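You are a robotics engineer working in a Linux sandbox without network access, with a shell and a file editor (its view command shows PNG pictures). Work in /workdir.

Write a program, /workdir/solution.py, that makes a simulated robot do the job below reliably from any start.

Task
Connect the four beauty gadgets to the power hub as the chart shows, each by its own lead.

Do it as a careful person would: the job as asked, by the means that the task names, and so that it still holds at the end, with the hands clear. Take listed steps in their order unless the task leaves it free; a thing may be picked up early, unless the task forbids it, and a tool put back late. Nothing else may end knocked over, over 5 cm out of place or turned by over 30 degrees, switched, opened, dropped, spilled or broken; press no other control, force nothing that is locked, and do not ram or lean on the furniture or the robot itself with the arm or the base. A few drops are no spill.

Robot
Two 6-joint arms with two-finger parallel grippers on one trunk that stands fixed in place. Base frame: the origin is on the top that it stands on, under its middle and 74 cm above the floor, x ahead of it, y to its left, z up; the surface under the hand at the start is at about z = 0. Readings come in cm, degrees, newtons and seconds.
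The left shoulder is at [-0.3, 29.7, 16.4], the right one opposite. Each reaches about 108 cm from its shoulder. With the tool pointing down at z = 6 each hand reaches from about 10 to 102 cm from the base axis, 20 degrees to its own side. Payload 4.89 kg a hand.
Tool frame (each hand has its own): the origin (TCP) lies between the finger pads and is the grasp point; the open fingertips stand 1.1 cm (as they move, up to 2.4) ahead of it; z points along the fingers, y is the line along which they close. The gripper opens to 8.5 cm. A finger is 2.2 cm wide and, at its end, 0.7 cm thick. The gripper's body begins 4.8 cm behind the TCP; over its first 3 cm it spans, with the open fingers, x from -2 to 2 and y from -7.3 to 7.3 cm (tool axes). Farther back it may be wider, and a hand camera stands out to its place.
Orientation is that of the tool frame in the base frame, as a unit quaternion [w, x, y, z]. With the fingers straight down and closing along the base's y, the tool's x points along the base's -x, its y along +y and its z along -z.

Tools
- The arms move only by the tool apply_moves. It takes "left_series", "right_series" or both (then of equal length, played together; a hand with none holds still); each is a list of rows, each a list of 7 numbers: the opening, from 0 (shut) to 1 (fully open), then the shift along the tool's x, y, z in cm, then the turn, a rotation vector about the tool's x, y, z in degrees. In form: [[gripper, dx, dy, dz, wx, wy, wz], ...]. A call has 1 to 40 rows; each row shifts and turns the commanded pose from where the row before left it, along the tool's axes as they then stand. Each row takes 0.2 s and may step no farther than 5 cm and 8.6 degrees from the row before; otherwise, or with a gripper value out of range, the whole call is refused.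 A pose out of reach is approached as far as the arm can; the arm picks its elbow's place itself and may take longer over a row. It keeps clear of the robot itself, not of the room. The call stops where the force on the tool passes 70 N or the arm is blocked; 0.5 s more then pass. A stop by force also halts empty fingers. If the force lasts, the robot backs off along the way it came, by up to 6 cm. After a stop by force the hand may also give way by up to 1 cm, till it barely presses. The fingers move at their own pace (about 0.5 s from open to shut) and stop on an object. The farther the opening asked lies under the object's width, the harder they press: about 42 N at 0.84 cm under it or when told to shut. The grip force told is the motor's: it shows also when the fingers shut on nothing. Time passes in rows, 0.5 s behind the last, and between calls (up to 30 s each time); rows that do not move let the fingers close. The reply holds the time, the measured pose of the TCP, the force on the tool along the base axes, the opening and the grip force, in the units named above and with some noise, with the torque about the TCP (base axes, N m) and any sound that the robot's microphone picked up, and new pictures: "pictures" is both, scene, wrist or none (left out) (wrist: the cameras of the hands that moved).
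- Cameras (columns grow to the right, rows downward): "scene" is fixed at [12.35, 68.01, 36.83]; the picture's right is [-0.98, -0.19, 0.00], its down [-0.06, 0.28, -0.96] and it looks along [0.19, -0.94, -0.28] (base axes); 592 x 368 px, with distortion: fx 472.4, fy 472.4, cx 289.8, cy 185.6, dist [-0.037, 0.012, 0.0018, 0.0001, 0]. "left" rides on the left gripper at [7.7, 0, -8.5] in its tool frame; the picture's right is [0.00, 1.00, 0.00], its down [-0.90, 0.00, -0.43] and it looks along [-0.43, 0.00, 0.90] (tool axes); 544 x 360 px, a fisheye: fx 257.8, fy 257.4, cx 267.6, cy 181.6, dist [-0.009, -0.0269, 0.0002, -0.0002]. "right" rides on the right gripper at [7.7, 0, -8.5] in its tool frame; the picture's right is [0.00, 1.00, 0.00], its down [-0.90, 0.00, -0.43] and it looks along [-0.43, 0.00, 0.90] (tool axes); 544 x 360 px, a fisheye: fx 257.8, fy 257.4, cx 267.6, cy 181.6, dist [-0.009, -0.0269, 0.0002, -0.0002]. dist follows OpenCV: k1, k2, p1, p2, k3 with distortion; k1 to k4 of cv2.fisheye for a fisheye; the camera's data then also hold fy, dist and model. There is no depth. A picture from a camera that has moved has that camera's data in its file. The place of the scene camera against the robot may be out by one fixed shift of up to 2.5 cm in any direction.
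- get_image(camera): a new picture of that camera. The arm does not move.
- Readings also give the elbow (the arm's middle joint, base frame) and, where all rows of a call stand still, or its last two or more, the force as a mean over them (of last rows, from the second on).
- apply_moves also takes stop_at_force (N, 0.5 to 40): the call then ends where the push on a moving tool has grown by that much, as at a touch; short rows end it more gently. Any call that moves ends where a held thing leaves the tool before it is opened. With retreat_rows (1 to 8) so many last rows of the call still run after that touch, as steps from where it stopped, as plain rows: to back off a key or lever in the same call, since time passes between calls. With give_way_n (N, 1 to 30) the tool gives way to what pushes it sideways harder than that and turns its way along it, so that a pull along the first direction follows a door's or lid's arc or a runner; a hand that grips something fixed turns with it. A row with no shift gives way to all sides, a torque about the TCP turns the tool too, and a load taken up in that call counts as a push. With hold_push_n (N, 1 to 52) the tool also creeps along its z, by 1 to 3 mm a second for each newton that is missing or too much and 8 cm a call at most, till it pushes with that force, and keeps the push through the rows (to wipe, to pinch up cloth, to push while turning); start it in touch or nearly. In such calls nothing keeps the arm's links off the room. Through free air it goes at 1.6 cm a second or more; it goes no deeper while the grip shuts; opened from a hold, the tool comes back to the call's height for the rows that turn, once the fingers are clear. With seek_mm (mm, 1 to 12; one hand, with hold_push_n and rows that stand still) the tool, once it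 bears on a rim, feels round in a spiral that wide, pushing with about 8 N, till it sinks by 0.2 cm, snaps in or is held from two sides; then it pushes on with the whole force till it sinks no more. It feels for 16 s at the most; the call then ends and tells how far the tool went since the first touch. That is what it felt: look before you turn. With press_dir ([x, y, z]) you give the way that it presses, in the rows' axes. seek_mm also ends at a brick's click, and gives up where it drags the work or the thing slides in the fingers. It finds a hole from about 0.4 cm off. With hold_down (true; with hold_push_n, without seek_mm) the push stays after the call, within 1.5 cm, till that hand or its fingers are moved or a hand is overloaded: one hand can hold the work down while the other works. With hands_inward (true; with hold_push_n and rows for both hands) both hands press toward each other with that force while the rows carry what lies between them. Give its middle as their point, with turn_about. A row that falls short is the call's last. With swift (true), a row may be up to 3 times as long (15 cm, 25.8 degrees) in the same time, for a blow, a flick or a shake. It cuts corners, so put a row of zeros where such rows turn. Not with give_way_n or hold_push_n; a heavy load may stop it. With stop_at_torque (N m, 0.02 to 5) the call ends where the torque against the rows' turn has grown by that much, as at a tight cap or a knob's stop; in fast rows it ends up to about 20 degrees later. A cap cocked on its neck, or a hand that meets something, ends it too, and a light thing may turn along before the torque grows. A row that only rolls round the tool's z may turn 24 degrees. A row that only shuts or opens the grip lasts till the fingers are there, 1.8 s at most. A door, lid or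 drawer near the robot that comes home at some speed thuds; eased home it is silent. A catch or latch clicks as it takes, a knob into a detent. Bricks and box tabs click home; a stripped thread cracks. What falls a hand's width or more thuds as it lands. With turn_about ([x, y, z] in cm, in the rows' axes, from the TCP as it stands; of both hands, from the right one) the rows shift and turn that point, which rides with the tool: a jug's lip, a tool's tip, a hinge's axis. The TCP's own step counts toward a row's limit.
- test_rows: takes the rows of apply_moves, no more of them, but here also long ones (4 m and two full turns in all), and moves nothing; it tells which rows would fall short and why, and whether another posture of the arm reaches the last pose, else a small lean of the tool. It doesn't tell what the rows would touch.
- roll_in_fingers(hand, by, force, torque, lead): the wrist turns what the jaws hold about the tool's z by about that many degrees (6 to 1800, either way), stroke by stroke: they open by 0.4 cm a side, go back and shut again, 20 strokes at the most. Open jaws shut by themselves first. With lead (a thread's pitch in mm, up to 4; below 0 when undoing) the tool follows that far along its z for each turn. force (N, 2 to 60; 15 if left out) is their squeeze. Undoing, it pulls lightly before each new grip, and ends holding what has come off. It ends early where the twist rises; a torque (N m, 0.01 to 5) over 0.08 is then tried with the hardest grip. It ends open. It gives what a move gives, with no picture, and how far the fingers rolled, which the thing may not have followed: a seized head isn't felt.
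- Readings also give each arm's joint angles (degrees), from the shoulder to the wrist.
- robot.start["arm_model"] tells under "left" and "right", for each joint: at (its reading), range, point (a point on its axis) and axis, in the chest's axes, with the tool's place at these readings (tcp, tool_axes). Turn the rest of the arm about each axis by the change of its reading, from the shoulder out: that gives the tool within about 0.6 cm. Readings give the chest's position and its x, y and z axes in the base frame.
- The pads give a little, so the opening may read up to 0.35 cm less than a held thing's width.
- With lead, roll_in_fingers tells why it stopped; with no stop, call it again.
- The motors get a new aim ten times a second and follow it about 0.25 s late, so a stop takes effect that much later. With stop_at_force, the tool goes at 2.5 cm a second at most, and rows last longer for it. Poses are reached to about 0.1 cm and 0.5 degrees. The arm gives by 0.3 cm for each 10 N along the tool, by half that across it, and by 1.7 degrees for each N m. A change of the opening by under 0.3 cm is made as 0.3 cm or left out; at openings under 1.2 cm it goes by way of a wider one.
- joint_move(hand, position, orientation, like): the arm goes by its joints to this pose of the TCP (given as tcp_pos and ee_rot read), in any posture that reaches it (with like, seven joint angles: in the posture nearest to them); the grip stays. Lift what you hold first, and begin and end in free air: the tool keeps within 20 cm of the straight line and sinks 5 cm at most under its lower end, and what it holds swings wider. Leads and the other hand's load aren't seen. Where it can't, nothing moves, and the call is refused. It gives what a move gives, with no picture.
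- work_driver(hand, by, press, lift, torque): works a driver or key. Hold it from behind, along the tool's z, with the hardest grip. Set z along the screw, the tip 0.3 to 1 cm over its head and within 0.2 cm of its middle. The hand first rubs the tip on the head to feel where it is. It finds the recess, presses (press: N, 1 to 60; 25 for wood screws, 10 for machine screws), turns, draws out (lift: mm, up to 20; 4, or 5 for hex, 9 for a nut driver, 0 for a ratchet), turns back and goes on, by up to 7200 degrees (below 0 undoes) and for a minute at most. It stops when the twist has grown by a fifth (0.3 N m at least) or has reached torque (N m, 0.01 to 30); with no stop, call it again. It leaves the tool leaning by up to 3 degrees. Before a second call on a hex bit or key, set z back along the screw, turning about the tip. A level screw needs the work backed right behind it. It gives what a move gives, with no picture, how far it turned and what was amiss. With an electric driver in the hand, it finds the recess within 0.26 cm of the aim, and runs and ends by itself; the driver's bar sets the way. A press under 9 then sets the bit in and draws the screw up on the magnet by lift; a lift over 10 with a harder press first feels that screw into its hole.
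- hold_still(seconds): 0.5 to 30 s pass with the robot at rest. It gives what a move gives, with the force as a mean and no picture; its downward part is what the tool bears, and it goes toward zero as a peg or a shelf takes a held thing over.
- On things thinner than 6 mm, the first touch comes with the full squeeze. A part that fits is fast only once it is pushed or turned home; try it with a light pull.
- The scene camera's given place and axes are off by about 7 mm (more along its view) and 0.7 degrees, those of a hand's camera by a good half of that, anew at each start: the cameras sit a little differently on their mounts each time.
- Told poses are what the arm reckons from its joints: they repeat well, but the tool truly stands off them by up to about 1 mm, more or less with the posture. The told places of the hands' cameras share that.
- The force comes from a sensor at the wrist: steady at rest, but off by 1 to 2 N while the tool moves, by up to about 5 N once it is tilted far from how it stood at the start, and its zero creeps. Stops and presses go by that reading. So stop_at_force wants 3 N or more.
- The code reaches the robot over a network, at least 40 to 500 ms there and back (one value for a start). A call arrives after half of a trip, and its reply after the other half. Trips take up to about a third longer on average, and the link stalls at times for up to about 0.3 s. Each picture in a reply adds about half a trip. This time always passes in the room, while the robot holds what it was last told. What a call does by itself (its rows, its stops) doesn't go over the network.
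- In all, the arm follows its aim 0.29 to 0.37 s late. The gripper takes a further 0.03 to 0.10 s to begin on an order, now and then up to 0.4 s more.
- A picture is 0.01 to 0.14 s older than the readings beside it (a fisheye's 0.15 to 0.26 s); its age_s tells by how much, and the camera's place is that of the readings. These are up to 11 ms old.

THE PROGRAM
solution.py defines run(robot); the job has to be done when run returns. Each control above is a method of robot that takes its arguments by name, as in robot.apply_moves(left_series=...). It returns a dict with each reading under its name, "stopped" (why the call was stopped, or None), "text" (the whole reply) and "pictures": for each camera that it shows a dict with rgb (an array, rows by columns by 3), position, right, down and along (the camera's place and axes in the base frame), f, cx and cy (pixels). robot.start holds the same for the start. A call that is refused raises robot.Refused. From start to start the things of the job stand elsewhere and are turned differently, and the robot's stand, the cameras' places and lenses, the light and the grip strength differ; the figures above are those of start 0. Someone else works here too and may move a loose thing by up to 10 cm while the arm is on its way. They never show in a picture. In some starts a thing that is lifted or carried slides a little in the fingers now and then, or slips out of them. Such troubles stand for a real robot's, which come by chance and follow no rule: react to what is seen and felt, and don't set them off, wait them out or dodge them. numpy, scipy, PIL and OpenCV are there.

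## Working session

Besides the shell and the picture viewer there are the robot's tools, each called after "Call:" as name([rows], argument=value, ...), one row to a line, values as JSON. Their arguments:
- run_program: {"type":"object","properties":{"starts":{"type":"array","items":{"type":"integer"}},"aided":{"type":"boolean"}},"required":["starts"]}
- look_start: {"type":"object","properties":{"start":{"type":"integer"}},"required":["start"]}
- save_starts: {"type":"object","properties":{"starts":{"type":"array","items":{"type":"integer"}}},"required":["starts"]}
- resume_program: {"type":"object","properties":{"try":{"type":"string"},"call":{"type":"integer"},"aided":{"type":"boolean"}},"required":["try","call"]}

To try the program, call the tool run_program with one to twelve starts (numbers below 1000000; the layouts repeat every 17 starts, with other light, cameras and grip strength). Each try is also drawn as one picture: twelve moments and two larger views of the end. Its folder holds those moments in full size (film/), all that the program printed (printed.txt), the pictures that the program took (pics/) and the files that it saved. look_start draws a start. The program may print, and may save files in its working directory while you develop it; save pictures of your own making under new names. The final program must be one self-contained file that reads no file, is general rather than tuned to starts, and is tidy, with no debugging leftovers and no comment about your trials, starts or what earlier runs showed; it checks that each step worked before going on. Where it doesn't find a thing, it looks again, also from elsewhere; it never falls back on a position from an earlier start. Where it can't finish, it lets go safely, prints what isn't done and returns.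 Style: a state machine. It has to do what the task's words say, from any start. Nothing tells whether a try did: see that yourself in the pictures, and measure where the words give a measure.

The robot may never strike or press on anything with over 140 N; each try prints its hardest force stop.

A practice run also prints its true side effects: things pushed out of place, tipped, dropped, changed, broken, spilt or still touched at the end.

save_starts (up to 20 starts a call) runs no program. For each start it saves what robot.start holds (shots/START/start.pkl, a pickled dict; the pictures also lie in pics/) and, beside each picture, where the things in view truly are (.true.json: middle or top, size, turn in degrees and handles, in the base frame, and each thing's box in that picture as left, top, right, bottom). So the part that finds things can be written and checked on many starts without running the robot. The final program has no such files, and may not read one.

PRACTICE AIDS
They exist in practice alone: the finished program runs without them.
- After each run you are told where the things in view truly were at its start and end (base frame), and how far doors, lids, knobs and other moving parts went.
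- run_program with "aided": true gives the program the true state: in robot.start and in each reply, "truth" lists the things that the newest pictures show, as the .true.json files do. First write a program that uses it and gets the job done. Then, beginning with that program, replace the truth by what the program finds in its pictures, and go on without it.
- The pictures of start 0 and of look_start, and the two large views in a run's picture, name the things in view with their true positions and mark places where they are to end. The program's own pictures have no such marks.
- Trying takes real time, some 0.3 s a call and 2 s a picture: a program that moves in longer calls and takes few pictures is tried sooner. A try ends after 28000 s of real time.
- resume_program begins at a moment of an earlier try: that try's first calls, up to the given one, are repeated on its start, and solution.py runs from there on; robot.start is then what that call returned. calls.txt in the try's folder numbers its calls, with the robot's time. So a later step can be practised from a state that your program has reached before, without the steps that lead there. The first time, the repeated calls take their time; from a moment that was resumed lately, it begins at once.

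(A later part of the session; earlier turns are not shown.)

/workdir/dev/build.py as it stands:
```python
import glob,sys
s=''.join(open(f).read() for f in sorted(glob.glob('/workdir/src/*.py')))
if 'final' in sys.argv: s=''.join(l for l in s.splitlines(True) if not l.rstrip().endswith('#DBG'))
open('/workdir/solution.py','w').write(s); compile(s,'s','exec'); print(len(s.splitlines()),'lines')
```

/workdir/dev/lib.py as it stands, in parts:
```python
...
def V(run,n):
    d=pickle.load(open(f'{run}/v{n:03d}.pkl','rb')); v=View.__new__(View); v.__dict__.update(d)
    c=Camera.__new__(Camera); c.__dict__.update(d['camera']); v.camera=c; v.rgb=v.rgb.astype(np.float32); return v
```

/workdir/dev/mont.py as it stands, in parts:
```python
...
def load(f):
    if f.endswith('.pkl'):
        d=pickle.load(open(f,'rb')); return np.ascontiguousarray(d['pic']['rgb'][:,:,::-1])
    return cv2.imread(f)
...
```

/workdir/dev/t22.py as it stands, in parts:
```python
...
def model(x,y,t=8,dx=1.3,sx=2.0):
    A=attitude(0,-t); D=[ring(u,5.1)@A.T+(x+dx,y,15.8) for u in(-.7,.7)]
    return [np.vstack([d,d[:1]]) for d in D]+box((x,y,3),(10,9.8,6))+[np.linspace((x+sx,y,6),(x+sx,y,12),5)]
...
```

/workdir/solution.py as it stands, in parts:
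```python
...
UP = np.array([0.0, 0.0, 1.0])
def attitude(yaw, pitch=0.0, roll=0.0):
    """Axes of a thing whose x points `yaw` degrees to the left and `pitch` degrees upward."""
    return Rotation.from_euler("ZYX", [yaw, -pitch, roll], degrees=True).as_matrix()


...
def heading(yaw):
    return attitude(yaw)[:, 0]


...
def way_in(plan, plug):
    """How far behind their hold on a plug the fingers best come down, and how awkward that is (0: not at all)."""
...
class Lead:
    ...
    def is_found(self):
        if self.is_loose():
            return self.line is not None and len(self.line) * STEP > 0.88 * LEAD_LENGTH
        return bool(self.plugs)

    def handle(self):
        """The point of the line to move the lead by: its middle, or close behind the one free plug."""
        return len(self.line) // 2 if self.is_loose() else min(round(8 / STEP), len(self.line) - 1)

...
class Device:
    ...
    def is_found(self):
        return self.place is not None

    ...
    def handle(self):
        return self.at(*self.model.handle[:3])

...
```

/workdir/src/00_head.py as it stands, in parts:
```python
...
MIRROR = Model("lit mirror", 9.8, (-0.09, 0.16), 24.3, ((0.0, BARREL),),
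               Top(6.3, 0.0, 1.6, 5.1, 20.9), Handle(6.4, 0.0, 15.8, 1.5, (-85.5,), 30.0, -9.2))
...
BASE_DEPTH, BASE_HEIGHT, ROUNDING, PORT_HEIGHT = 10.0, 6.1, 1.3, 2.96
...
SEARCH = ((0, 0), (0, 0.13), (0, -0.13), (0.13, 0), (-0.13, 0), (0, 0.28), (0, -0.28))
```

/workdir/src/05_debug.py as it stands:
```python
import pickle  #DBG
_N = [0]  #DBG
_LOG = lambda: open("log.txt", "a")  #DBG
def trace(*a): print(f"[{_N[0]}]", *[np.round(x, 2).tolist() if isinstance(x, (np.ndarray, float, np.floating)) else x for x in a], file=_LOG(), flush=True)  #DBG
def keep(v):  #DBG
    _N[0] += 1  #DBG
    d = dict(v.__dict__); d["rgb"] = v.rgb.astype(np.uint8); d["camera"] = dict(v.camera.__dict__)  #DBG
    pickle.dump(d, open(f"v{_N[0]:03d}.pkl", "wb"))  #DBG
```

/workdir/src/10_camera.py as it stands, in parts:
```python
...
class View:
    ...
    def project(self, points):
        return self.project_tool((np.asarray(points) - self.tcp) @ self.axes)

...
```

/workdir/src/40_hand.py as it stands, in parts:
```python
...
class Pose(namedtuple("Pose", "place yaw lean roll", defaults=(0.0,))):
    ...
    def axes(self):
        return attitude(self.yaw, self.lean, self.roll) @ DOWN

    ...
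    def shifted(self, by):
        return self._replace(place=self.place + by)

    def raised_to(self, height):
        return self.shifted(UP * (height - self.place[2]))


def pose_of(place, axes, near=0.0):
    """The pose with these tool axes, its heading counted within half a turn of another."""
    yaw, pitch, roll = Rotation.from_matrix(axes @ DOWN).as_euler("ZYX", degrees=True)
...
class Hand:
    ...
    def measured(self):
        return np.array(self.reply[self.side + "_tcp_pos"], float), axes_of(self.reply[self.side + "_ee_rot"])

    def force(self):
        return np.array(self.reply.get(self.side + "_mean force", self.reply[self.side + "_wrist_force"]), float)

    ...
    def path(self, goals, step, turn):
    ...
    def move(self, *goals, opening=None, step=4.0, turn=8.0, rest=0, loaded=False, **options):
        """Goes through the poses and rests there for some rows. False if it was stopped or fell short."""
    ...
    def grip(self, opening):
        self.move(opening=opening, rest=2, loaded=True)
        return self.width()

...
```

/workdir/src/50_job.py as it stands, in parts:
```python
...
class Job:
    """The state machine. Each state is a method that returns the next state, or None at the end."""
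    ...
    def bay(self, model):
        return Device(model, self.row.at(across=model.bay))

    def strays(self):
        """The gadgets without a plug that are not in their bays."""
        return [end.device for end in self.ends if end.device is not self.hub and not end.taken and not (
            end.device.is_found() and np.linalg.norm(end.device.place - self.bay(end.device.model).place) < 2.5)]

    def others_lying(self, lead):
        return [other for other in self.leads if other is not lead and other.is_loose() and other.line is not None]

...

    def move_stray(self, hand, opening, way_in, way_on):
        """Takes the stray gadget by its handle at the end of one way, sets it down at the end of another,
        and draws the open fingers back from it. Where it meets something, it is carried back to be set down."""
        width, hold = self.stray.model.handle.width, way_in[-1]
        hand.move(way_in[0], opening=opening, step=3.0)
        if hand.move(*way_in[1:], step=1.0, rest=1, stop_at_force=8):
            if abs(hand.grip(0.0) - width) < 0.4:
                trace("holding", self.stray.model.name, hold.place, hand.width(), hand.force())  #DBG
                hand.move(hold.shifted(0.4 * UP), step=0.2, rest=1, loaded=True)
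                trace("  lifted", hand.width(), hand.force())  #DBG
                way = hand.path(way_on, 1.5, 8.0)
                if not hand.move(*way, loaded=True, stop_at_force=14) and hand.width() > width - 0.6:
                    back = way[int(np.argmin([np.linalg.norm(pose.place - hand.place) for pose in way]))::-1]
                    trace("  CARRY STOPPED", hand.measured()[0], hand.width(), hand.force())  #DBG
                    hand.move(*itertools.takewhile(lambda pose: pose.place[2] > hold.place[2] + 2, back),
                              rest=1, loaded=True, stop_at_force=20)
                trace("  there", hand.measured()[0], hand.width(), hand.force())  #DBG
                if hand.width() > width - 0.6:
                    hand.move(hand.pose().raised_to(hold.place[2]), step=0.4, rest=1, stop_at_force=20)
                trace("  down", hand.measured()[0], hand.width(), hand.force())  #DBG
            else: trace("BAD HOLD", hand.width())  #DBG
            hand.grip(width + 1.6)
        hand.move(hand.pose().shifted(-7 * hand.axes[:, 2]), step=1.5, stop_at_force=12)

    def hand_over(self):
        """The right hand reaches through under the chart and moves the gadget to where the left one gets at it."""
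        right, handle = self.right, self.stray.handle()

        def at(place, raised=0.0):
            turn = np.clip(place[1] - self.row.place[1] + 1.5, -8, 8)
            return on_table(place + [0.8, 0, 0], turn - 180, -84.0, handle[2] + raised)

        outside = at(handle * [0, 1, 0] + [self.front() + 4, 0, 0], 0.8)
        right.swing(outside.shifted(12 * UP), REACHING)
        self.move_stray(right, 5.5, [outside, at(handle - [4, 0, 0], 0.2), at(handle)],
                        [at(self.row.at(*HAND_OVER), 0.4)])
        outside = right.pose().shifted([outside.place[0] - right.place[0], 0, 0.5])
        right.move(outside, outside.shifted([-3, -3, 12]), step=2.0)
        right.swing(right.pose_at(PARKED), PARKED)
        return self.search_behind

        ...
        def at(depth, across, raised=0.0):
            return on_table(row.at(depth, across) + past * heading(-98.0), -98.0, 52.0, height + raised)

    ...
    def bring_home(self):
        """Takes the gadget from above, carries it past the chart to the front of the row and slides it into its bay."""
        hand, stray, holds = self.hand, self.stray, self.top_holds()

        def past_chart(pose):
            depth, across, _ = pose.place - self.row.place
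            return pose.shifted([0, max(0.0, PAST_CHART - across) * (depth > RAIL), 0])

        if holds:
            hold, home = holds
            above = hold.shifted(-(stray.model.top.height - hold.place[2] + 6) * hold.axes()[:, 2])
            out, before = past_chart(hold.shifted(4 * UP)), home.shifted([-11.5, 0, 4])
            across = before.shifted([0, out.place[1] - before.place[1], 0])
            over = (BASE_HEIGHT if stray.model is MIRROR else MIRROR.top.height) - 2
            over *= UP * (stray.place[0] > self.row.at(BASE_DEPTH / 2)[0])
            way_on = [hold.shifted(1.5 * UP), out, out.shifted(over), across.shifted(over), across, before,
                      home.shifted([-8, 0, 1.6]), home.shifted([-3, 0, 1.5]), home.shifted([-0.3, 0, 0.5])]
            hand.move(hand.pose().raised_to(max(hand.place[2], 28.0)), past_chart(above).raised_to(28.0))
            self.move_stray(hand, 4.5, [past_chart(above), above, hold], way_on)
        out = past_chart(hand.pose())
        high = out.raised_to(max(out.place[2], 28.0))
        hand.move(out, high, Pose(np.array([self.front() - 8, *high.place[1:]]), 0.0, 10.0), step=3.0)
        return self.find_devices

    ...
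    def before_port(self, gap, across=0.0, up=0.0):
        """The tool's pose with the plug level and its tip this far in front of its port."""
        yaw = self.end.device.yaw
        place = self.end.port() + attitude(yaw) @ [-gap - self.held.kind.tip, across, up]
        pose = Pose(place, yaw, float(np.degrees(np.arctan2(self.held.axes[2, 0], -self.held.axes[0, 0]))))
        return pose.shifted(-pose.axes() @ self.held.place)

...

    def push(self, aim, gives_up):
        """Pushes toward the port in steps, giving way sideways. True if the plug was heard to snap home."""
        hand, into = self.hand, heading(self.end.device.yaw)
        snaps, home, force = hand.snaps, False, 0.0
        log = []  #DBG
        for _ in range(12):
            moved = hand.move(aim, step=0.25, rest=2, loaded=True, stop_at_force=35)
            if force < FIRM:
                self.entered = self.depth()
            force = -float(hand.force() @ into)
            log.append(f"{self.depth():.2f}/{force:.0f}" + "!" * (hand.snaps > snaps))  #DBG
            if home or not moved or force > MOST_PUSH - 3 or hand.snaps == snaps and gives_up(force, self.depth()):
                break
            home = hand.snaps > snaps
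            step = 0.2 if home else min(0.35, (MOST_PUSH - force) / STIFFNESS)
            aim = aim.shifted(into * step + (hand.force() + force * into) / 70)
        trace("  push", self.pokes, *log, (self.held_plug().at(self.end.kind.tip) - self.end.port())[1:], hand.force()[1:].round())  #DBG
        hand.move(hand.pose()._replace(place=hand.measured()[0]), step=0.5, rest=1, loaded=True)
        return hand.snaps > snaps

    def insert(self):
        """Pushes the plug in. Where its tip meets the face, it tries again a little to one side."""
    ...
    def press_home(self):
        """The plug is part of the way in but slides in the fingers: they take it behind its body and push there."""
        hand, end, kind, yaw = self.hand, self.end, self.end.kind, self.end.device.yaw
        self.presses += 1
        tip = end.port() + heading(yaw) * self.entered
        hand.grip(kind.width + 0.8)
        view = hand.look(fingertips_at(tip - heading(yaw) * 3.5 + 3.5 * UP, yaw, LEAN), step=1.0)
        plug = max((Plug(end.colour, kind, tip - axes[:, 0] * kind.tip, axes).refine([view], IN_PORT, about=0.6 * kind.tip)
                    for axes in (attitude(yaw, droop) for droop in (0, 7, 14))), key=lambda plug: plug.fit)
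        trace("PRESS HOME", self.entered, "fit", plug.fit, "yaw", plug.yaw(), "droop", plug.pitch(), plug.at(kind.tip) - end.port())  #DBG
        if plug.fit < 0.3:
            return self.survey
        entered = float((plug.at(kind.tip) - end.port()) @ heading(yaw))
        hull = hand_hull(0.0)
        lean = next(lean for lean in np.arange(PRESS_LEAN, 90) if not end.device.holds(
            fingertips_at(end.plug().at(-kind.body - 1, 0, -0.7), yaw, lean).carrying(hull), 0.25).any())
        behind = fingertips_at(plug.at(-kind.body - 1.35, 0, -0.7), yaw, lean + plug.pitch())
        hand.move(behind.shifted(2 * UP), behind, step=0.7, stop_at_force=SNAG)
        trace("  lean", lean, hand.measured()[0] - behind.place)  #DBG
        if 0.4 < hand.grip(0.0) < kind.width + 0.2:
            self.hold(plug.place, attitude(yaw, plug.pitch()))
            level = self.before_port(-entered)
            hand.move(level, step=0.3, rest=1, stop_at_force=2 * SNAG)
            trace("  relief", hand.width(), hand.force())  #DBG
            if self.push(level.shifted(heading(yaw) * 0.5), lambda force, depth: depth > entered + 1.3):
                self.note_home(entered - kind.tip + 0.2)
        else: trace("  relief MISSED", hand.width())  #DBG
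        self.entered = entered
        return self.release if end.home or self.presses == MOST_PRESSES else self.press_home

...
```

View /workdir/view/m.png

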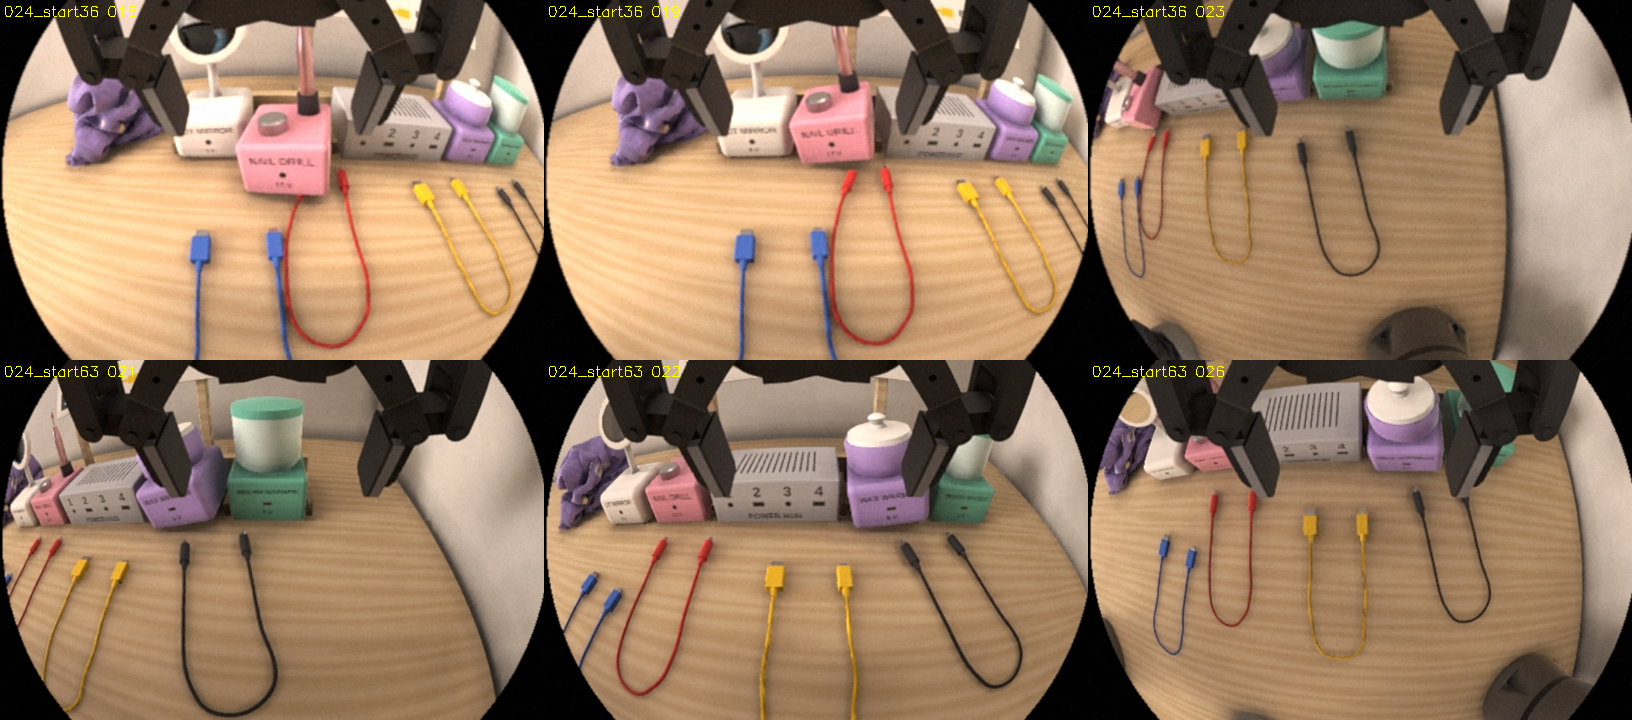

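```bash
cd /workdir && python3 - <<'EOF'
import sys; sys.path.insert(0,'dev')
from lib import *
import cv2,numpy as np
ims=[]
for run,n in (('024_start36',7),('024_start63',8)):
    v=V('runs/'+run,n)
    im=cv2.resize(v.rgb[:,:,::-1].astype(np.uint8),None,fx=5,fy=5,interpolation=cv2.INTER_CUBIC)
    ys=(0.05,10.35) if '36' in run else (-17.05,-27.7)
    for y in ys:
        for x in (42.5,52.5):
            for z in (0,1,2,3):
                p=v.project(np.array([x,y,z],float))*5+2
                cv2.circle(im,tuple(int(t) for t in p),3,(0,255,0) if x<50 else (0,0,255),-1)
    ims.append(im[400:900,1000:1750])
cv2.imwrite('view/m.png',np.hstack(ims))
EOF
```

```text
(no output)
```

View /workdir/view/m.png

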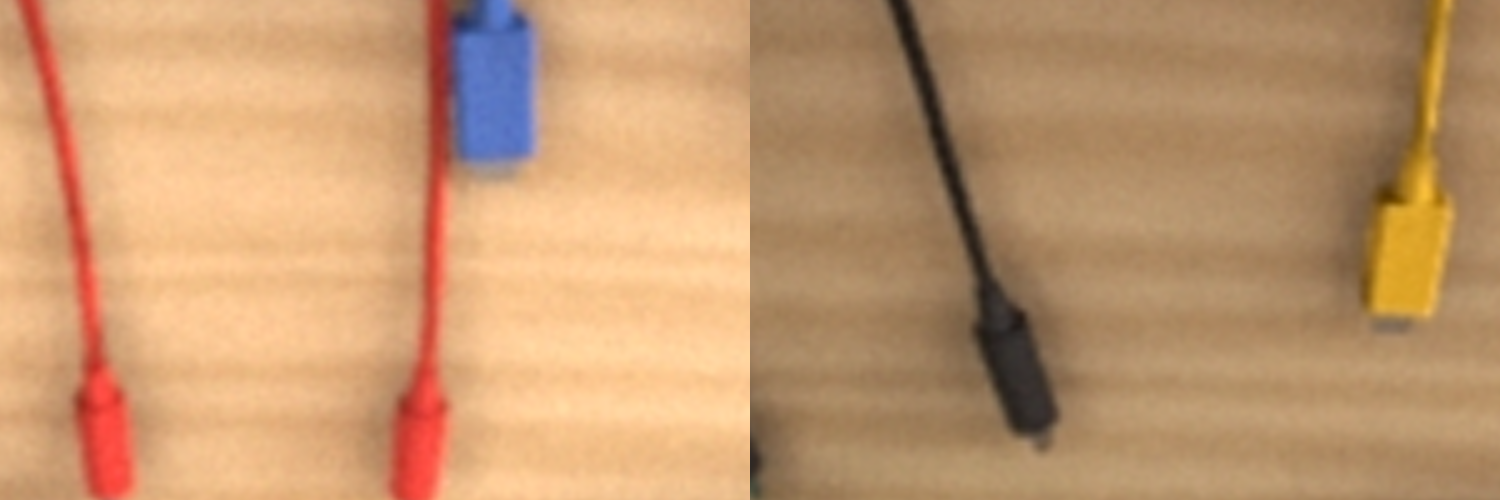

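```bash
cd /workdir && python3 - <<'EOF'
import sys; sys.path.insert(0,'dev')
from lib import *
import cv2,numpy as np
ims=[]
for run,n in (('024_start36',7),('024_start63',8)):
    v=V('runs/'+run,n)
    im=cv2.resize(v.rgb[:,:,::-1].astype(np.uint8),None,fx=5,fy=5,interpolation=cv2.INTER_CUBIC)
    ys=(0.05,10.35) if '36' in run else (-17.05,-27.7)
    for y in ys:
        for x in (42.5,52.5):
            for z in (0,1,2,3):
                p=v.project(np.array([x,y,z],float))*5+2
                cv2.circle(im,tuple(int(t) for t in p),3,(0,255,0) if x<50 else (0,0,255),-1)
    ims.append(im[900:1400,1000:1750][::-1,::-1])
cv2.imwrite('view/m.png',np.hstack(ims))
EOF
```

```text
(no output)
```

View /workdir/view/m.png

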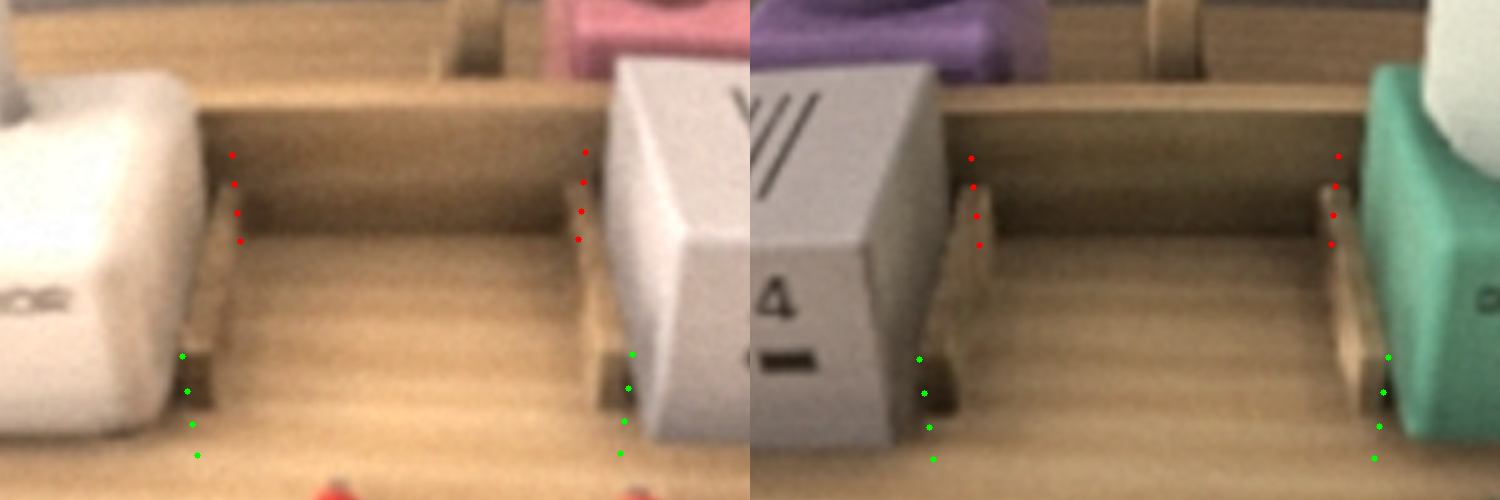

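```bash
cd /workdir && python3 - <<'EOF'
p='src/50_job.py'
s=open(p).read()

old=s[s.index("    def strays(self):"):s.index("    def others_lying")]
new='''    def is_in_bay(self, device):
        if not device.is_found():
            return False
        depth, across, _ = np.abs(device.place - self.bay(device.model).place)
        return depth < 2.5 and across < 0.7 and abs(device.yaw) < 5

    def strays(self):
        """The gadgets without a plug that are not in their bays."""
        return [end.device for end in self.ends
                if end.device is not self.hub and not end.taken and not self.is_in_bay(end.device)]

'''
s=s.replace(old,new)

old=s[s.index("    def move_stray(self"):s.index("    def hand_over(self)")]
new='''    def move_stray(self, hand, opening, way_in, way_on, nudges=()):
        """Takes the stray gadget by its handle at the end of one way, sets it down at the end of another,
        and draws the open fingers back from it. Where it meets something, it is carried back to be set down."""
        width, hold = self.stray.model.handle.width, way_in[-1]
        hand.move(way_in[0], opening=opening, step=3.0)
        if hand.move(*way_in[1:], step=1.0, rest=1, stop_at_force=8):
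            spy(self, "before grip")  #DBG
            if abs(hand.grip(0.0) - width) < 0.4:
                trace("holding", self.stray.model.name, hold.place, hand.width(), hand.force())  #DBG
                hand.move(hold.shifted(0.4 * UP), step=0.2, rest=1, loaded=True)
                spy(self, "lifted")  #DBG
                way = hand.path(way_on, 1.5, 8.0)
                if not hand.move(*way, loaded=True, stop_at_force=14) and hand.width() > width - 0.6:
                    back = way[int(np.argmin([np.linalg.norm(pose.place - hand.place) for pose in way]))::-1]
                    trace("  CARRY STOPPED", hand.measured()[0], hand.width(), hand.force())  #DBG
                    hand.move(*itertools.takewhile(lambda pose: pose.place[2] > hold.place[2] + 3.5, back),
                              rest=1, loaded=True, stop_at_force=20)
                    nudges = ()
                spy(self, "there")  #DBG
                if hand.width() > width - 0.6:
                    self.set_down(hand, hold.place[2], nudges)
                trace("  down", hand.measured()[0], hand.width(), hand.force())  #DBG
            else: trace("BAD HOLD", hand.width())  #DBG
            hand.grip(width + 1.6)
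            spy(self, "let go")  #DBG
        hand.move(hand.pose().shifted(-7 * hand.axes[:, 2]), step=1.5, stop_at_force=12)

    def set_down(self, hand, height, nudges):
        """Lowers the held gadget. Where it comes to rest too high, on a divider, the nudged poses are tried."""

        def lower_from(pose):
            hand.move(hand.pose().raised_to(pose.place[2]), pose, step=0.8, loaded=True, stop_at_force=20)
            hand.move(hand.pose().raised_to(height), step=0.3, rest=1, loaded=True, stop_at_force=14)
            trace("  lowered", pose.place[1], pose.yaw, hand.measured()[0][2] - height, hand.force())  #DBG
            return hand.measured()[0][2] - height

        gaps = []
        for pose in [hand.pose(), *nudges]:
            gaps.append((lower_from(pose), pose))
            if gaps[-1][0] < 0.8:
                break
        else:
            lower_from(min(gaps, key=lambda gap: gap[0])[1])
        hand.move(hand.pose().raised_to(height), step=0.3, rest=1, stop_at_force=12)

'''
s=s.replace(old,new)

old=s[s.index("            way_on = [hold.shifted(1.5 * UP), out"):s.index("        out = past_chart(hand.pose())")]
new='''            way_on = [hold.shifted(1.5 * UP), out, out.shifted(over), across.shifted(over), across, before, hover]
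            middle = self.bay(stray.model).at(BASE_DEPTH / 2)
            nudges = [hover.turned_about(middle, turn).shifted([0, aside, 0]) for aside, turn in NUDGES]
            hand.move(hand.pose().raised_to(max(hand.place[2], 28.0)), past_chart(above).raised_to(28.0))
            self.move_stray(hand, 4.5 if behind else 6.5, [past_chart(above), above, hold], way_on, nudges)
'''
s=s.replace(old,new)
s=s.replace('''            out, before = past_chart(hold.shifted(4 * UP)), home.shifted([-11.5, 0, 4])
''','''            out, before, hover = past_chart(hold.shifted(4 * UP)), home.shifted([-11.5, 0, 4]), home.shifted([-0.2, 0, 3])
''')
s=s.replace('''            over = (BASE_HEIGHT if stray.model is MIRROR else MIRROR.top.height) - 2
            over *= UP * (stray.place[0] > self.row.at(BASE_DEPTH / 2)[0])
''','''            behind = stray.place[0] > self.row.at(BASE_DEPTH / 2)[0]
            over = UP * behind * ((BASE_HEIGHT if stray.model is MIRROR else MIRROR.top.height) - 2)
''')
s=s.replace("Takes the gadget from above, carries it past the chart to the front of the row and slides it into its bay.","Takes the gadget from above, carries it past the chart to the front of the row and sets it into its bay.")

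# push with feedback
s=s.replace('''    def push(self, aim, gives_up):
        """Pushes toward the port in steps, giving way sideways. True if the plug was heard to snap home."""
        hand, into = self.hand, heading(self.end.device.yaw)
''','''    def push(self, aim, gives_up, steady=False):
        """Pushes toward the port in steps, giving way sideways. True if the plug was heard to snap home.

        The arm sinks under the load. A steady push makes up for that, since a plug that is tilted jams.
        """
        hand, into, line = self.hand, heading(self.end.device.yaw), aim.place
''')
s=s.replace('''            aim = aim.shifted(into * step + (hand.force() + force * into) / 70)
''','''            aside = hand.force() / 70 - steady * (hand.measured()[0] - line)
            aim = aim.shifted(into * (step - aside @ into) + aside)
''')
s=s.replace('''            level = self.before_port(-entered)
''','''            level = self.before_port(-entered, *SEARCH[self.presses - 1])
''')
s=s.replace("lambda force, depth: depth > entered + 1.3):","lambda force, depth: depth > entered + 1.3, True):")
s=s.replace('''log.append(f"{self.depth():.2f}/{force:.0f}" + "!" * (hand.snaps > snaps))''','''log.append(f"{self.depth():.2f}/{force:.0f}" + (f"({hand.measured()[0][2] - line[2]:+.2f})" if steady else "") + "!" * (hand.snaps > snaps))''')
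open(p,'w').write(s)

p='src/40_hand.py'
s=open(p).read()
s=s.replace('''        return self.shifted(UP * (height - self.place[2]))
''','''        return self.shifted(UP * (height - self.place[2]))

    def turned_about(self, point, turn):
        return self._replace(place=point + attitude(turn) @ (self.place - point), yaw=self.yaw + turn)
''')
open(p,'w').write(s)

p='src/00_head.py'
s=open(p).read()
s+='''NUDGES = sorted(itertools.product((0, 0.5, -0.5, 1.0, -1.0), (0, -5, 5, -10, 10)),  # cm and degrees, over a bay
                key=lambda nudge: np.hypot(nudge[0], nudge[1] / 8))[1:]
'''
open(p,'w').write(s)
p='src/05_debug.py'
s=open(p).read()
s+='''def spy(job, tag):  #DBG
    if "truth" not in job.robot.start: return  #DBG
    seen = {}  #DBG
    for cam in ("left", "scene"):  #DBG
        seen.update({t["name"]: t for t in job.robot.get_image(camera=cam)["truth"]})  #DBG
        if job.stray.model.name in seen: break  #DBG
    t = seen.get(job.stray.model.name)  #DBG
    trace("    true", tag, t and {k: t[k] for k in t if k not in ("name", "size", "box", "handles")}, job.hand.measured()[0])  #DBG
'''
open(p,'w').write(s)
EOF
python3 dev/build.py; cat >> solution.py <<'EOF'
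Job.survey = lambda self: None
EOF
python3 -c "
import json;d=json.load(open('/workdir/shots/4/pics/000_scene.true.json'));print([t for t in (d if isinstance(d,list) else d['things']) if 'mirror' in t['name']])"
```

```text
1709 lines
[{'name': 'lit mirror', 'centre': [47.5, 15.8, 10.5], 'size': [9.8, 10.0, 20.9], 'yaw': -90.0, 'tilt': 0, 'foot_top_z': [0.0, 20.9], 'box': [72, 187, 172, 332]}]
```

Call:
run_program(starts=[63,36,38,53], aided=true)

```text
start 63: the program ran to its end; ended at 276 s after 96 calls; force stops 0; side effects: none; picture: runs/029_start63/film.png
truly, at the start (base frame, cm): red lead middle [26.4, 2.4, 0.2]; red plug middle [36.9, -0.9, 0.6], turned -90.0 degrees; red plug middle [36.9, 5.9, 0.6], turned -90.0 degrees; blue lead middle [19.0, 15.3, 0.2]; blue plug middle [30.0, 16.2, 0.5], turned -103.0 degrees; blue plug middle [28.3, 9.6, 0.5], turned -103.0 degrees; black lead middle [27.0, -29.6, 0.2]; black plug middle [38.0, -30.6, 0.6], turned -77.0 degrees; black plug middle [36.5, -24.0, 0.6], turned -77.0 degrees; yellow lead middle [22.8, -13.3, 0.2]; yellow plug middle [33.3, -9.7, 0.5], turned -89.0 degrees; yellow plug middle [33.3, -16.5, 0.5], turned -89.0 degrees; lit mirror middle [59.8, 11.6, 10.5], turned -91.0 degrees; nail drill middle [47.5, 5.2, 9.4], turned -90.0 degrees; brush washer middle [47.5, -33.0, 7.1], turned -90.0 degrees; power hub middle [47.5, -8.5, 3.1], turned -90.0 degrees
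truly, at the end (base frame, cm): red lead middle [26.4, 2.4, 0.2]; red plug middle [36.9, -0.9, 0.6], turned -90.0 degrees; red plug middle [36.9, 5.9, 0.6], turned -90.0 degrees; blue lead middle [19.0, 15.3, 0.2]; blue plug middle [30.0, 16.2, 0.5], turned -103.0 degrees; blue plug middle [28.3, 9.6, 0.5], turned -103.0 degrees; black lead middle [27.0, -29.6, 0.2]; black plug middle [38.0, -30.6, 0.6], turned -77.0 degrees; black plug middle [36.5, -24.0, 0.6], turned -77.0 degrees; yellow lead middle [22.8, -13.3, 0.2]; yellow plug middle [33.3, -9.7, 0.5], turned -89.0 degrees; yellow plug middle [33.3, -16.5, 0.5], turned -89.0 degrees; lit mirror middle [47.1, 15.8, 10.5], turned -90.0 degrees; nail drill middle [47.5, 5.2, 9.4], turned -90.0 degrees; power hub middle [47.5, -8.5, 3.1], turned -90.0 degrees; wax warmer middle [47.3, -22.5, 6.3], turned -91.0 degrees
Not done: the red lead in port 1 of the power hub
Not done: the red lead in the lit mirror
Not done: the yellow lead in port 4 of the power hub
Not done: the yellow lead in the brush washer
Not done: the black lead in port 3 of the power hub
Not done: the black lead in the nail drill
Not done: the blue lead in port 2 of the power hub
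Not done: the blue lead in the wax warmer

start 36: the program ran to its end; ended at 228 s after 73 calls; force stops 0; side effects: none; picture: runs/029_start36/film.png
truly, at the start (base frame, cm): red lead middle [27.9, 3.3, 0.2]; red plug middle [38.3, -0.1, 0.6], turned -92.0 degrees; red plug middle [38.6, 6.7, 0.6], turned -92.0 degrees; blue lead middle [19.0, 10.1, 0.2]; blue plug middle [29.1, 14.5, 0.5], turned -85.0 degrees; blue plug middle [29.6, 7.7, 0.5], turned -85.0 degrees; black lead middle [25.3, -32.1, 0.2]; black plug middle [36.3, -33.0, 0.6], turned -77.0 degrees; black plug middle [34.7, -26.4, 0.6], turned -77.0 degrees; yellow lead middle [26.1, -15.0, 0.2]; yellow plug middle [36.0, -10.2, 0.5], turned -82.0 degrees; yellow plug middle [36.8, -17.0, 0.5], turned -82.0 degrees; brush washer middle [47.5, -33.0, 7.1], turned -90.0 degrees; lit mirror middle [47.5, 15.8, 10.5], turned -90.0 degrees; wax warmer middle [47.5, -22.4, 6.3], turned -90.0 degrees; nail drill middle [59.5, -4.2, 9.4], turned -91.0 degrees
truly, at the end (base frame, cm): red lead middle [27.9, 3.3, 0.2]; red plug middle [38.3, -0.1, 0.6], turned -92.0 degrees; red plug middle [38.6, 6.7, 0.6], turned -92.0 degrees; blue lead middle [19.0, 10.1, 0.2]; blue plug middle [29.1, 14.5, 0.5], turned -85.0 degrees; blue plug middle [29.6, 7.7, 0.5], turned -85.0 degrees; black lead middle [25.3, -32.1, 0.2]; black plug middle [36.3, -33.0, 0.6], turned -77.0 degrees; black plug middle [34.7, -26.4, 0.6], turned -77.0 degrees; yellow lead middle [26.1, -15.0, 0.2]; yellow plug middle [36.0, -10.2, 0.5], turned -82.0 degrees; yellow plug middle [36.8, -17.0, 0.5], turned -82.0 degrees; nail drill middle [47.5, 5.5, 9.4], turned -90.0 degrees; lit mirror middle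 [47.5, 15.8, 10.5], turned -90.0 degrees; power hub middle [47.5, -8.5, 3.1], turned -90.0 degrees; wax warmer middle [47.5, -22.4, 6.3], turned -90.0 degrees
Not done: the red lead in port 1 of the power hub
Not done: the red lead in the lit mirror
Not done: the yellow lead in port 4 of the power hub
Not done: the yellow lead in the brush washer
Not done: the black lead in port 3 of the power hub
Not done: the black lead in the nail drill
Not done: the blue lead in port 2 of the power hub
Not done: the blue lead in the wax warmer

start 38: the program ran to its end; ended at 205 s after 72 calls; force stops 0; side effects: none; picture: runs/029_start38/film.png
truly, at the start (base frame, cm): red lead middle [26.5, -4.3, 0.5]; red plug middle [36.5, -8.9, 0.6], turned -94.0 degrees; red plug middle [37.0, -2.1, 0.6], turned -94.0 degrees; blue lead middle [16.4, 6.4, 0.2]; blue plug middle [27.4, 6.1, 0.5], turned -110.0 degrees; blue plug middle [25.0, -0.3, 0.5], turned -110.0 degrees; black lead middle [17.3, -26.4, 0.2]; black plug middle [27.5, -30.6, 0.6], turned -95.0 degrees; black plug middle [28.0, -23.8, 0.6], turned -95.0 degrees; yellow lead middle [26.4, -13.6, 0.2]; yellow plug middle [37.4, -14.0, 0.5], turned -110.0 degrees; yellow plug middle [35.0, -20.3, 0.5], turned -110.0 degrees; brush washer middle [47.5, -33.0, 7.1], turned -90.0 degrees; nail drill middle [47.5, 5.2, 9.4], turned -90.0 degrees; lit mirror middle [47.5, 15.8, 10.5], turned -90.0 degrees; power hub middle [47.5, -8.5, 3.1], turned -90.0 degrees
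truly, at the end (base frame, cm): red lead middle [26.5, -4.3, 0.5]; red plug middle [36.5, -8.9, 0.6], turned -94.0 degrees; red plug middle [37.0, -2.1, 0.6], turned -94.0 degrees; blue lead middle [16.4, 6.4, 0.2]; blue plug middle [27.4, 6.1, 0.5], turned -110.0 degrees; blue plug middle [25.0, -0.3, 0.5], turned -110.0 degrees; black lead middle [17.3, -26.4, 0.2]; black plug middle [27.5, -30.6, 0.6], turned -95.0 degrees; black plug middle [28.0, -23.8, 0.6], turned -95.0 degrees; yellow lead middle [26.4, -13.6, 0.2]; yellow plug middle [37.4, -14.0, 0.5], turned -110.0 degrees; yellow plug middle [35.0, -20.3, 0.5], turned -110.0 degrees; nail drill middle [47.5, 5.2, 9.4], turned -90.0 degrees; lit mirror middle [47.5, 15.8, 10.5], turned -90.0 degrees; power hub middle [47.5, -8.5, 3.1], turned -90.0 degrees; wax warmer middle [47.4, -22.4, 6.3], turned -91.0 degrees
Not done: the red lead in port 1 of the power hub
Not done: the red lead in the lit mirror
Not done: the yellow lead in port 4 of the power hub
Not done: the yellow lead in the brush washer
Not done: the black lead in port 3 of the power hub
Not done: the black lead in the nail drill
Not done: the blue lead in port 2 of the power hub
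Not done: the blue lead in the wax warmer

start 53: the program ran to its end; ended at 251 s after 104 calls; force stops 0; side effects: none; picture: runs/029_start53/film.png
truly, at the start (base frame, cm): red lead middle [27.9, 3.3, 0.2]; red plug middle [38.3, -0.1, 0.6], turned -92.0 degrees; red plug middle [38.6, 6.7, 0.6], turned -92.0 degrees; blue lead middle [19.0, 10.0, 0.2]; blue plug middle [29.1, 14.4, 0.5], turned -85.0 degrees; blue plug middle [29.6, 7.7, 0.5], turned -85.0 degrees; black lead middle [25.2, -32.1, 0.2]; black plug middle [36.2, -33.0, 0.6], turned -77.0 degrees; black plug middle [34.7, -26.4, 0.6], turned -77.0 degrees; yellow lead middle [26.1, -15.0, 0.2]; yellow plug middle [36.0, -10.2, 0.5], turned -82.0 degrees; yellow plug middle [36.8, -17.0, 0.5], turned -82.0 degrees; brush washer middle [47.5, -33.0, 7.1], turned -90.0 degrees; wax warmer middle [47.5, -22.4, 6.3], turned -90.0 degrees; nail drill middle [59.5, -4.2, 9.4], turned -91.0 degrees; lit mirror middle [47.5, 15.8, 10.5], turned -90.0 degrees
truly, at the end (base frame, cm): red lead middle [27.9, 3.3, 0.2]; red plug middle [38.3, -0.1, 0.6], turned -92.0 degrees; red plug middle [38.6, 6.7, 0.6], turned -92.0 degrees; blue lead middle [19.0, 10.0, 0.2]; blue plug middle [29.1, 14.4, 0.5], turned -85.0 degrees; blue plug middle [29.6, 7.7, 0.5], turned -85.0 degrees; black lead middle [25.2, -32.1, 0.2]; black plug middle [36.2, -33.0, 0.6], turned -77.0 degrees; black plug middle [34.7, -26.4, 0.6], turned -77.0 degrees; yellow lead middle [26.1, -15.0, 0.2]; yellow plug middle [36.0, -10.2, 0.5], turned -82.0 degrees; yellow plug middle [36.8, -17.0, 0.5], turned -82.0 degrees; nail drill middle [47.5, 5.3, 9.4], turned -89.0 degrees; lit mirror middle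 [47.5, 15.8, 10.5], turned -90.0 degrees; power hub middle [47.5, -8.5, 3.1], turned -90.0 degrees; wax warmer middle [47.5, -22.4, 6.3], turned -90.0 degrees
Not done: the red lead in port 1 of the power hub
Not done: the red lead in the lit mirror
Not done: the yellow lead in port 4 of the power hub
Not done: the yellow lead in the brush washer
Not done: the black lead in port 3 of the power hub
Not done: the black lead in the nail drill
Not done: the blue lead in port 2 of the power hub
Not done: the blue lead in the wax warmer
```

```bash
cd /workdir && for r in 63 36 38 53; do echo "--- $r"; grep "true\|lowered\|holding\|CARRY\|BAD\|down" runs/029_start$r/log.txt | sed "s/, /,/g; s/'centre': //; s/'foot_top_z': //; s/'//g; s/^\[[0-9]*\] *//" | cut -c1-130 | awk '/holding/{buf=prev"\n"$0; next} {prev=$0; if(buf!=""){buf=buf"\n"$0}} /let go/{all[n++]=buf; buf=""} END{for(i=0;i<n;i++) if(all[i] ~ /\[4[5-9]\./) print all[i]}'; done
```

```text
--- 63
true before grip {[59.8,11.6,10.5],yaw: -91.0,tilt: 0,[0.0,20.9]} [61.0,12.78,18.38]
holding lit mirror [60.97,12.79,18.43] 1.28 [1.34,0.88,1.21]
true lifted {[59.5,11.5,10.6],yaw: -89.0,tilt: 1,[0.1,21.1]} [60.96,12.73,18.51]
true there {[47.0,15.8,13.5],yaw: -90.0,tilt: 0,[3.0,24.0]} [48.5,16.97,21.39]
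lowered 16.99 -85.5 -0.06 [-0.2,-0.5,-8.0]
down [48.52,16.99,18.38] 1.28 [-0.43,-0.44,-8.22]
true let go {[47.1,15.8,10.5],yaw: -90.0,tilt: 0,[0.0,20.9]} [48.52,16.99,18.38]
true before grip {[66.1,17.7,6.3],yaw: -87.0,tilt: 0,[0.0,12.5]} [65.67,17.86,13.66]
holding wax warmer [65.72,17.84,13.65] 1.97 [-0.95,-2.13,0.97]
true lifted {[66.2,17.9,6.3],yaw: -87.0,tilt: 0,[0.0,12.5]} [65.73,17.86,13.69]
true there {[47.2,-22.5,8.8],yaw: -91.0,tilt: 0,[2.6,15.1]} [46.8,-22.51,16.6]
lowered -22.4 0.0 0.41 [-1.4,1.3,-0.9]
down [46.88,-22.47,14.06] 2.0 [-1.1,1.29,1.31]
true let go {[47.3,-22.5,6.3],yaw: -91.0,tilt: 0,[0.0,12.5]} [46.88,-22.46,14.06]
--- 36
true before grip {[64.2,18.3,9.4],yaw: -90.0,tilt: 0,[0.0,18.8]} [66.05,16.57,13.62]
holding nail drill [66.11,16.57,13.65] 1.64 [0.87,1.21,0.8]
true lifted {[64.3,18.2,9.5],yaw: -90.0,tilt: 1,[0.0,19.0]} [66.13,16.54,13.75]
true there {[47.4,4.9,12.3],yaw: -90.0,tilt: 0,[2.9,21.7]} [49.3,3.32,16.54]
lowered 3.31 -30.0 1.84 [-1.2,-0.6,-7.1]
lowered 3.81 -30.0 0.02 [-0.3,-0.1,-7.3]
down [49.42,3.8,13.67] 1.64 [-0.65,-0.3,-7.16]
true let go {[47.5,5.5,9.4],yaw: -90.0,tilt: 0,[0.0,18.8]} [49.42,3.81,13.58]
--- 38
true before grip {[66.2,18.0,6.3],yaw: -87.0,tilt: 0,[0.0,12.5]} [65.77,18.08,13.65]
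holding wax warmer [65.83,18.04,13.65] 1.96 [0.54,-2.41,0.37]
true lifted {[66.3,18.1,6.3],yaw: -87.0,tilt: 0,[0.0,12.6]} [65.88,18.04,13.69]
true there {[47.4,-22.5,9.3],yaw: -91.0,tilt: 0,[3.0,15.6]} [46.92,-22.44,16.73]
lowered -22.4 0.0 0.02 [-0.5,-0.3,-9.4]
down [46.97,-22.42,13.67] 1.96 [-0.33,-0.43,-9.44]
true let go {[47.4,-22.4,6.3],yaw: -91.0,tilt: 0,[0.0,12.5]} [46.97,-22.42,13.67]
--- 53
true before grip {[64.2,19.7,9.4],yaw: -92.0,tilt: 0,[0.0,18.8]} [66.02,17.24,13.69]
holding nail drill [66.07,17.24,13.65] 1.65 [-0.11,1.72,0.18]
true lifted {[64.3,19.6,9.4],yaw: -92.0,tilt: 0,[0.0,18.9]} [66.11,17.3,13.75]
true there {[47.4,5.1,11.8],yaw: -93.0,tilt: 0,[2.4,21.3]} [49.25,2.72,16.69]
lowered 2.66 24.0 2.43 [-1.1,0.4,-8.8]
lowered 3.16 24.0 2.38 [0.4,-1.4,-7.8]
lowered 2.16 24.0 2.45 [0.1,0.8,-8.6]
lowered 2.52 19.0 2.44 [-1.3,-0.3,-8.9]
lowered 2.82 29.0 2.38 [-0.8,0.0,-8.9]
lowered 3.02 19.0 2.47 [-0.9,-0.2,-8.5]
lowered 3.32 29.0 0.64 [-0.4,-0.5,-9.4]
down [49.5,3.03,14.25] 1.68 [-0.6,0.0,-8.1]
true let go {[47.5,5.3,9.4],yaw: -89.0,tilt: 0,[0.0,18.8]} [49.5,3.03,14.26]
```

```bash
cd /workdir && sed -i 's/itertools.product((0, 0.5, -0.5, 1.0, -1.0), (0, -5, 5, -10, 10)),  # cm and degrees, over a bay/itertools.product((0, 0.35, -0.35, 0.7, -0.7), (0, -3.5, 3.5, -7, 7)),  # cm and degrees, over a bay/; s/np.hypot(nudge\[0\], nudge\[1\] \/ 8)/np.hypot(nudge[0], nudge[1] \/ 9)/' src/00_head.py && sed -i 's/if gaps\[-1\]\[0\] < 0.8:/if gaps[-1][0] < 1.2:/' src/50_job.py; grep -v "call None" runs/024_start63/log.txt | sed -n 53,200p | grep -v "seen\|== move\|cord\|lay at\|plug \(barrel\|USB\)\|lean\|relief" | sed 's/, /,/g; s/ lead in//; s/of the power hub//' | cut -c1-140 | head -70
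```

```text
[35] align w 1.16 mid -0.05 tip -0.06 pitch -0.44 fit 0.78 port [42.17,15.85] [-0.01,-0.0] 0.99
[35]   push 0 0.24/8 0.58/9 0.78/11 0.89/17 0.99/25 1.22/29 [0.03,-0.04] [1.0,2.0]
[36] PRESS HOME 0.89 fit 0.85 yaw -0.71 droop 5.07 [0.99,0.04,-0.03]
[36]   push 0 1.00/15 1.03/24 1.20/29 1.24/36 1.61/39! 1.62/45! [-0.03,-0.24] [1.0,6.0]
[36] == red plug at [37.0,-1.0] try 2
[38] grasp True width 1.16 raised -0.07 the red port 1 
[39] align w 1.16 mid -0.0 tip -0.01 pitch -0.17 fit 0.95 port [42.48,-3.09] [-0.05,0.12] 0.98
[39]   push 0 0.23/5 0.43/11 0.58/14 0.76/20 0.87/24 1.29/25 [0.02,-0.01] [0.0,5.0]
[40] PRESS HOME 0.76 fit 0.86 yaw -0.94 droop 2.0 [0.76,0.02,0.02]
[40]   push 0 0.77/15 0.77/24 0.88/31 1.19/33! 1.20/39! [-0.01,-0.28] [0.0,3.0]
[54] == yellow plug at [29.0,-17.0] try 1
[56] grasp True width 1.8 raised 0.0 the yellow port 4 
[57] align w 1.8 mid -0.07 tip -0.09 pitch -0.17 fit 0.97 port [42.47,-13.85] [0.06,0.03] 0.98
[57]   push 0 0.18/7 0.32/11 0.60/14 0.94/14! 0.94/17! [-0.02,-0.01] [-1.0,1.0]
[57] == yellow plug at [32.0,-25.0] try 2
[59] grasp True width 1.39 raised -0.02 the yellow the brush washer
[60] align w 1.39 mid -0.02 tip -0.02 pitch 0.11 fit 0.95 port [42.47,-32.99] [-0.05,-0.01] 0.97
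[60]   push 0 0.14/7 0.30/11 0.59/15 0.78/17! 0.78/22! [-0.0,0.03] [1.0,2.0]
[64] == black plug at [33.0,3.0] try 1
[66] grasp True width 1.16 raised 0.01 the black port 3 
[67] align w 1.16 mid -0.12 tip -0.13 pitch -0.18 fit 0.83 port [42.57,-10.25] [0.07,0.01] 0.97
[67]   push 0 0.18/7 0.25/15 0.61/16 0.74/21 1.00/25 [-0.04,-0.1] [1.0,2.0]
[68] PRESS HOME 0.61 fit 0.8 yaw 0.02 droop 9.41 [0.78,-0.03,0.01]
[68]   push 0 0.75/17 1.14/18! 1.15/22! [-0.06,-0.14] [-0.0,1.0]
[68] == black plug at [34.0,9.0] try 2
[70] grasp True width 1.16 raised 0.04 the black the nail drill
[71] align w 1.16 mid -0.1 tip -0.11 pitch -0.27 fit 0.93 port [42.49,5.23] [0.0,0.04] 0.98
[71]   push 0 0.14/9 0.50/10 0.64/15 0.75/22 1.00/25 [-0.03,-0.02] [1.0,4.0]
[72] PRESS HOME 0.75 fit 0.81 yaw -0.15 droop 5.38 [0.89,0.01,-0.03]
[72]   push 0 0.88/16 1.24/15! 1.25/20! [-0.03,-0.17] [1.0,1.0]
[81] == blue plug at [28.0,-21.0] try 1
[83] grasp True width 1.8 raised 0.18 the blue port 2 
[84] align w 1.8 mid 0.36 tip 0.42 pitch 1.43 fit 0.84 port [43.06,-6.78] [0.48,-0.13] 0.59
[84]   push 0 -0.30/26 [0.07,0.07] [7.0,7.0]
[85] align w 1.8 mid 0.02 tip 0.12 pitch 3.33 fit 0.91 port [43.29,-6.86] [0.23,-0.08] 0.0
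[85] PUT DOWN [29.86,-12.0,2.92] on edge False
[89]    seated the red port 1  0.83 [-1.18,0.07,-0.0] 0.72
[90]    seated the red port 1  0.92 [-0.91,0.02,-0.0] -0.2
[90]    seated the yellow port 4  0.9 [-0.69,0.06,-0.0] 2.68
[91]    seated the yellow port 4  0.84 [-0.68,0.01,0.0] 2.44
[94] power hub ([42.27,-8.59,2.96],0.4,1.7)
[94] wax warmer ([41.67,-22.4,2.96],10.4,1.83)
[95] MISSED the red port 1  taken True
[96] MISSED the yellow port 4  taken True
[100] == blue plug at [31.0,-12.0] try 2
[102] grasp True width 1.8 raised -0.02 the blue port 2 
[103] align w 1.8 mid -0.01 tip -0.07 pitch -1.65 fit 0.96 port [42.28,-6.78] [0.02,0.01] 0.94
[103]   push 0 0.22/6 0.37/11 0.66/13 1.10/13! 1.19/13! [0.14,0.03] [2.0,0.0]
[103] == blue plug at [31.0,-23.0] try 3
[105] grasp True width 1.39 raised 0.05 the blue the wax warmer
[106] align w 1.39 mid 0.02 tip -0.04 pitch -2.04 fit 0.89 port [41.75,-21.75] [0.09,0.64] 0.53
[106] PUT DOWN [32.36,-23.0,2.92] on edge False
[113] wax warmer ([41.63,-22.4,2.96],10.1,1.83)
[117] == blue plug at [33.0,-23.0] try 4
[119] grasp True width 1.39 raised 0.06 the blue the wax warmer
[120] align w 1.39 mid 0.01 tip -0.05 pitch -1.88 fit 0.96 port [41.88,-21.76] [0.25,0.64] 0.66
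[120]   push 0 0.27/7 0.53/10 0.53/17 0.55/27 0.63/34 0.98/33 [0.16,0.1] [-7.0,2.0]
[121] PRESS HOME 0.53 fit 0.23 yaw 11.84 droop 13.11 [0.53,0.09,-0.0]
[125] == blue plug at [41.0,-22.0] try 5
[126] NO HOLD
[131] == blue plug at [29.0,-23.0] try 6
[133] grasp True width 1.39 raised 0.06 the blue the wax warmer
[134] align w 1.39 mid -0.03 tip -0.12 pitch -2.71 fit 0.89 port [42.43,-22.1] [0.54,-0.34] 0.66
[134]   push 0 0.18/7 0.44/10 0.45/17 0.47/24 0.47/32 0.71/34! 0.97/33! [-0.21,0.11] [-11.0,0.0]
[138]    seated the red port 1  0.96 [0.31,0.18,0.0] -1.61
[138]    seated the blue port 2  0.89 [0.33,0.17,0.0] -0.46
[138]    seated the blue the wax warmer 0.88 [0.03,-0.37,0.0] 8.52
```

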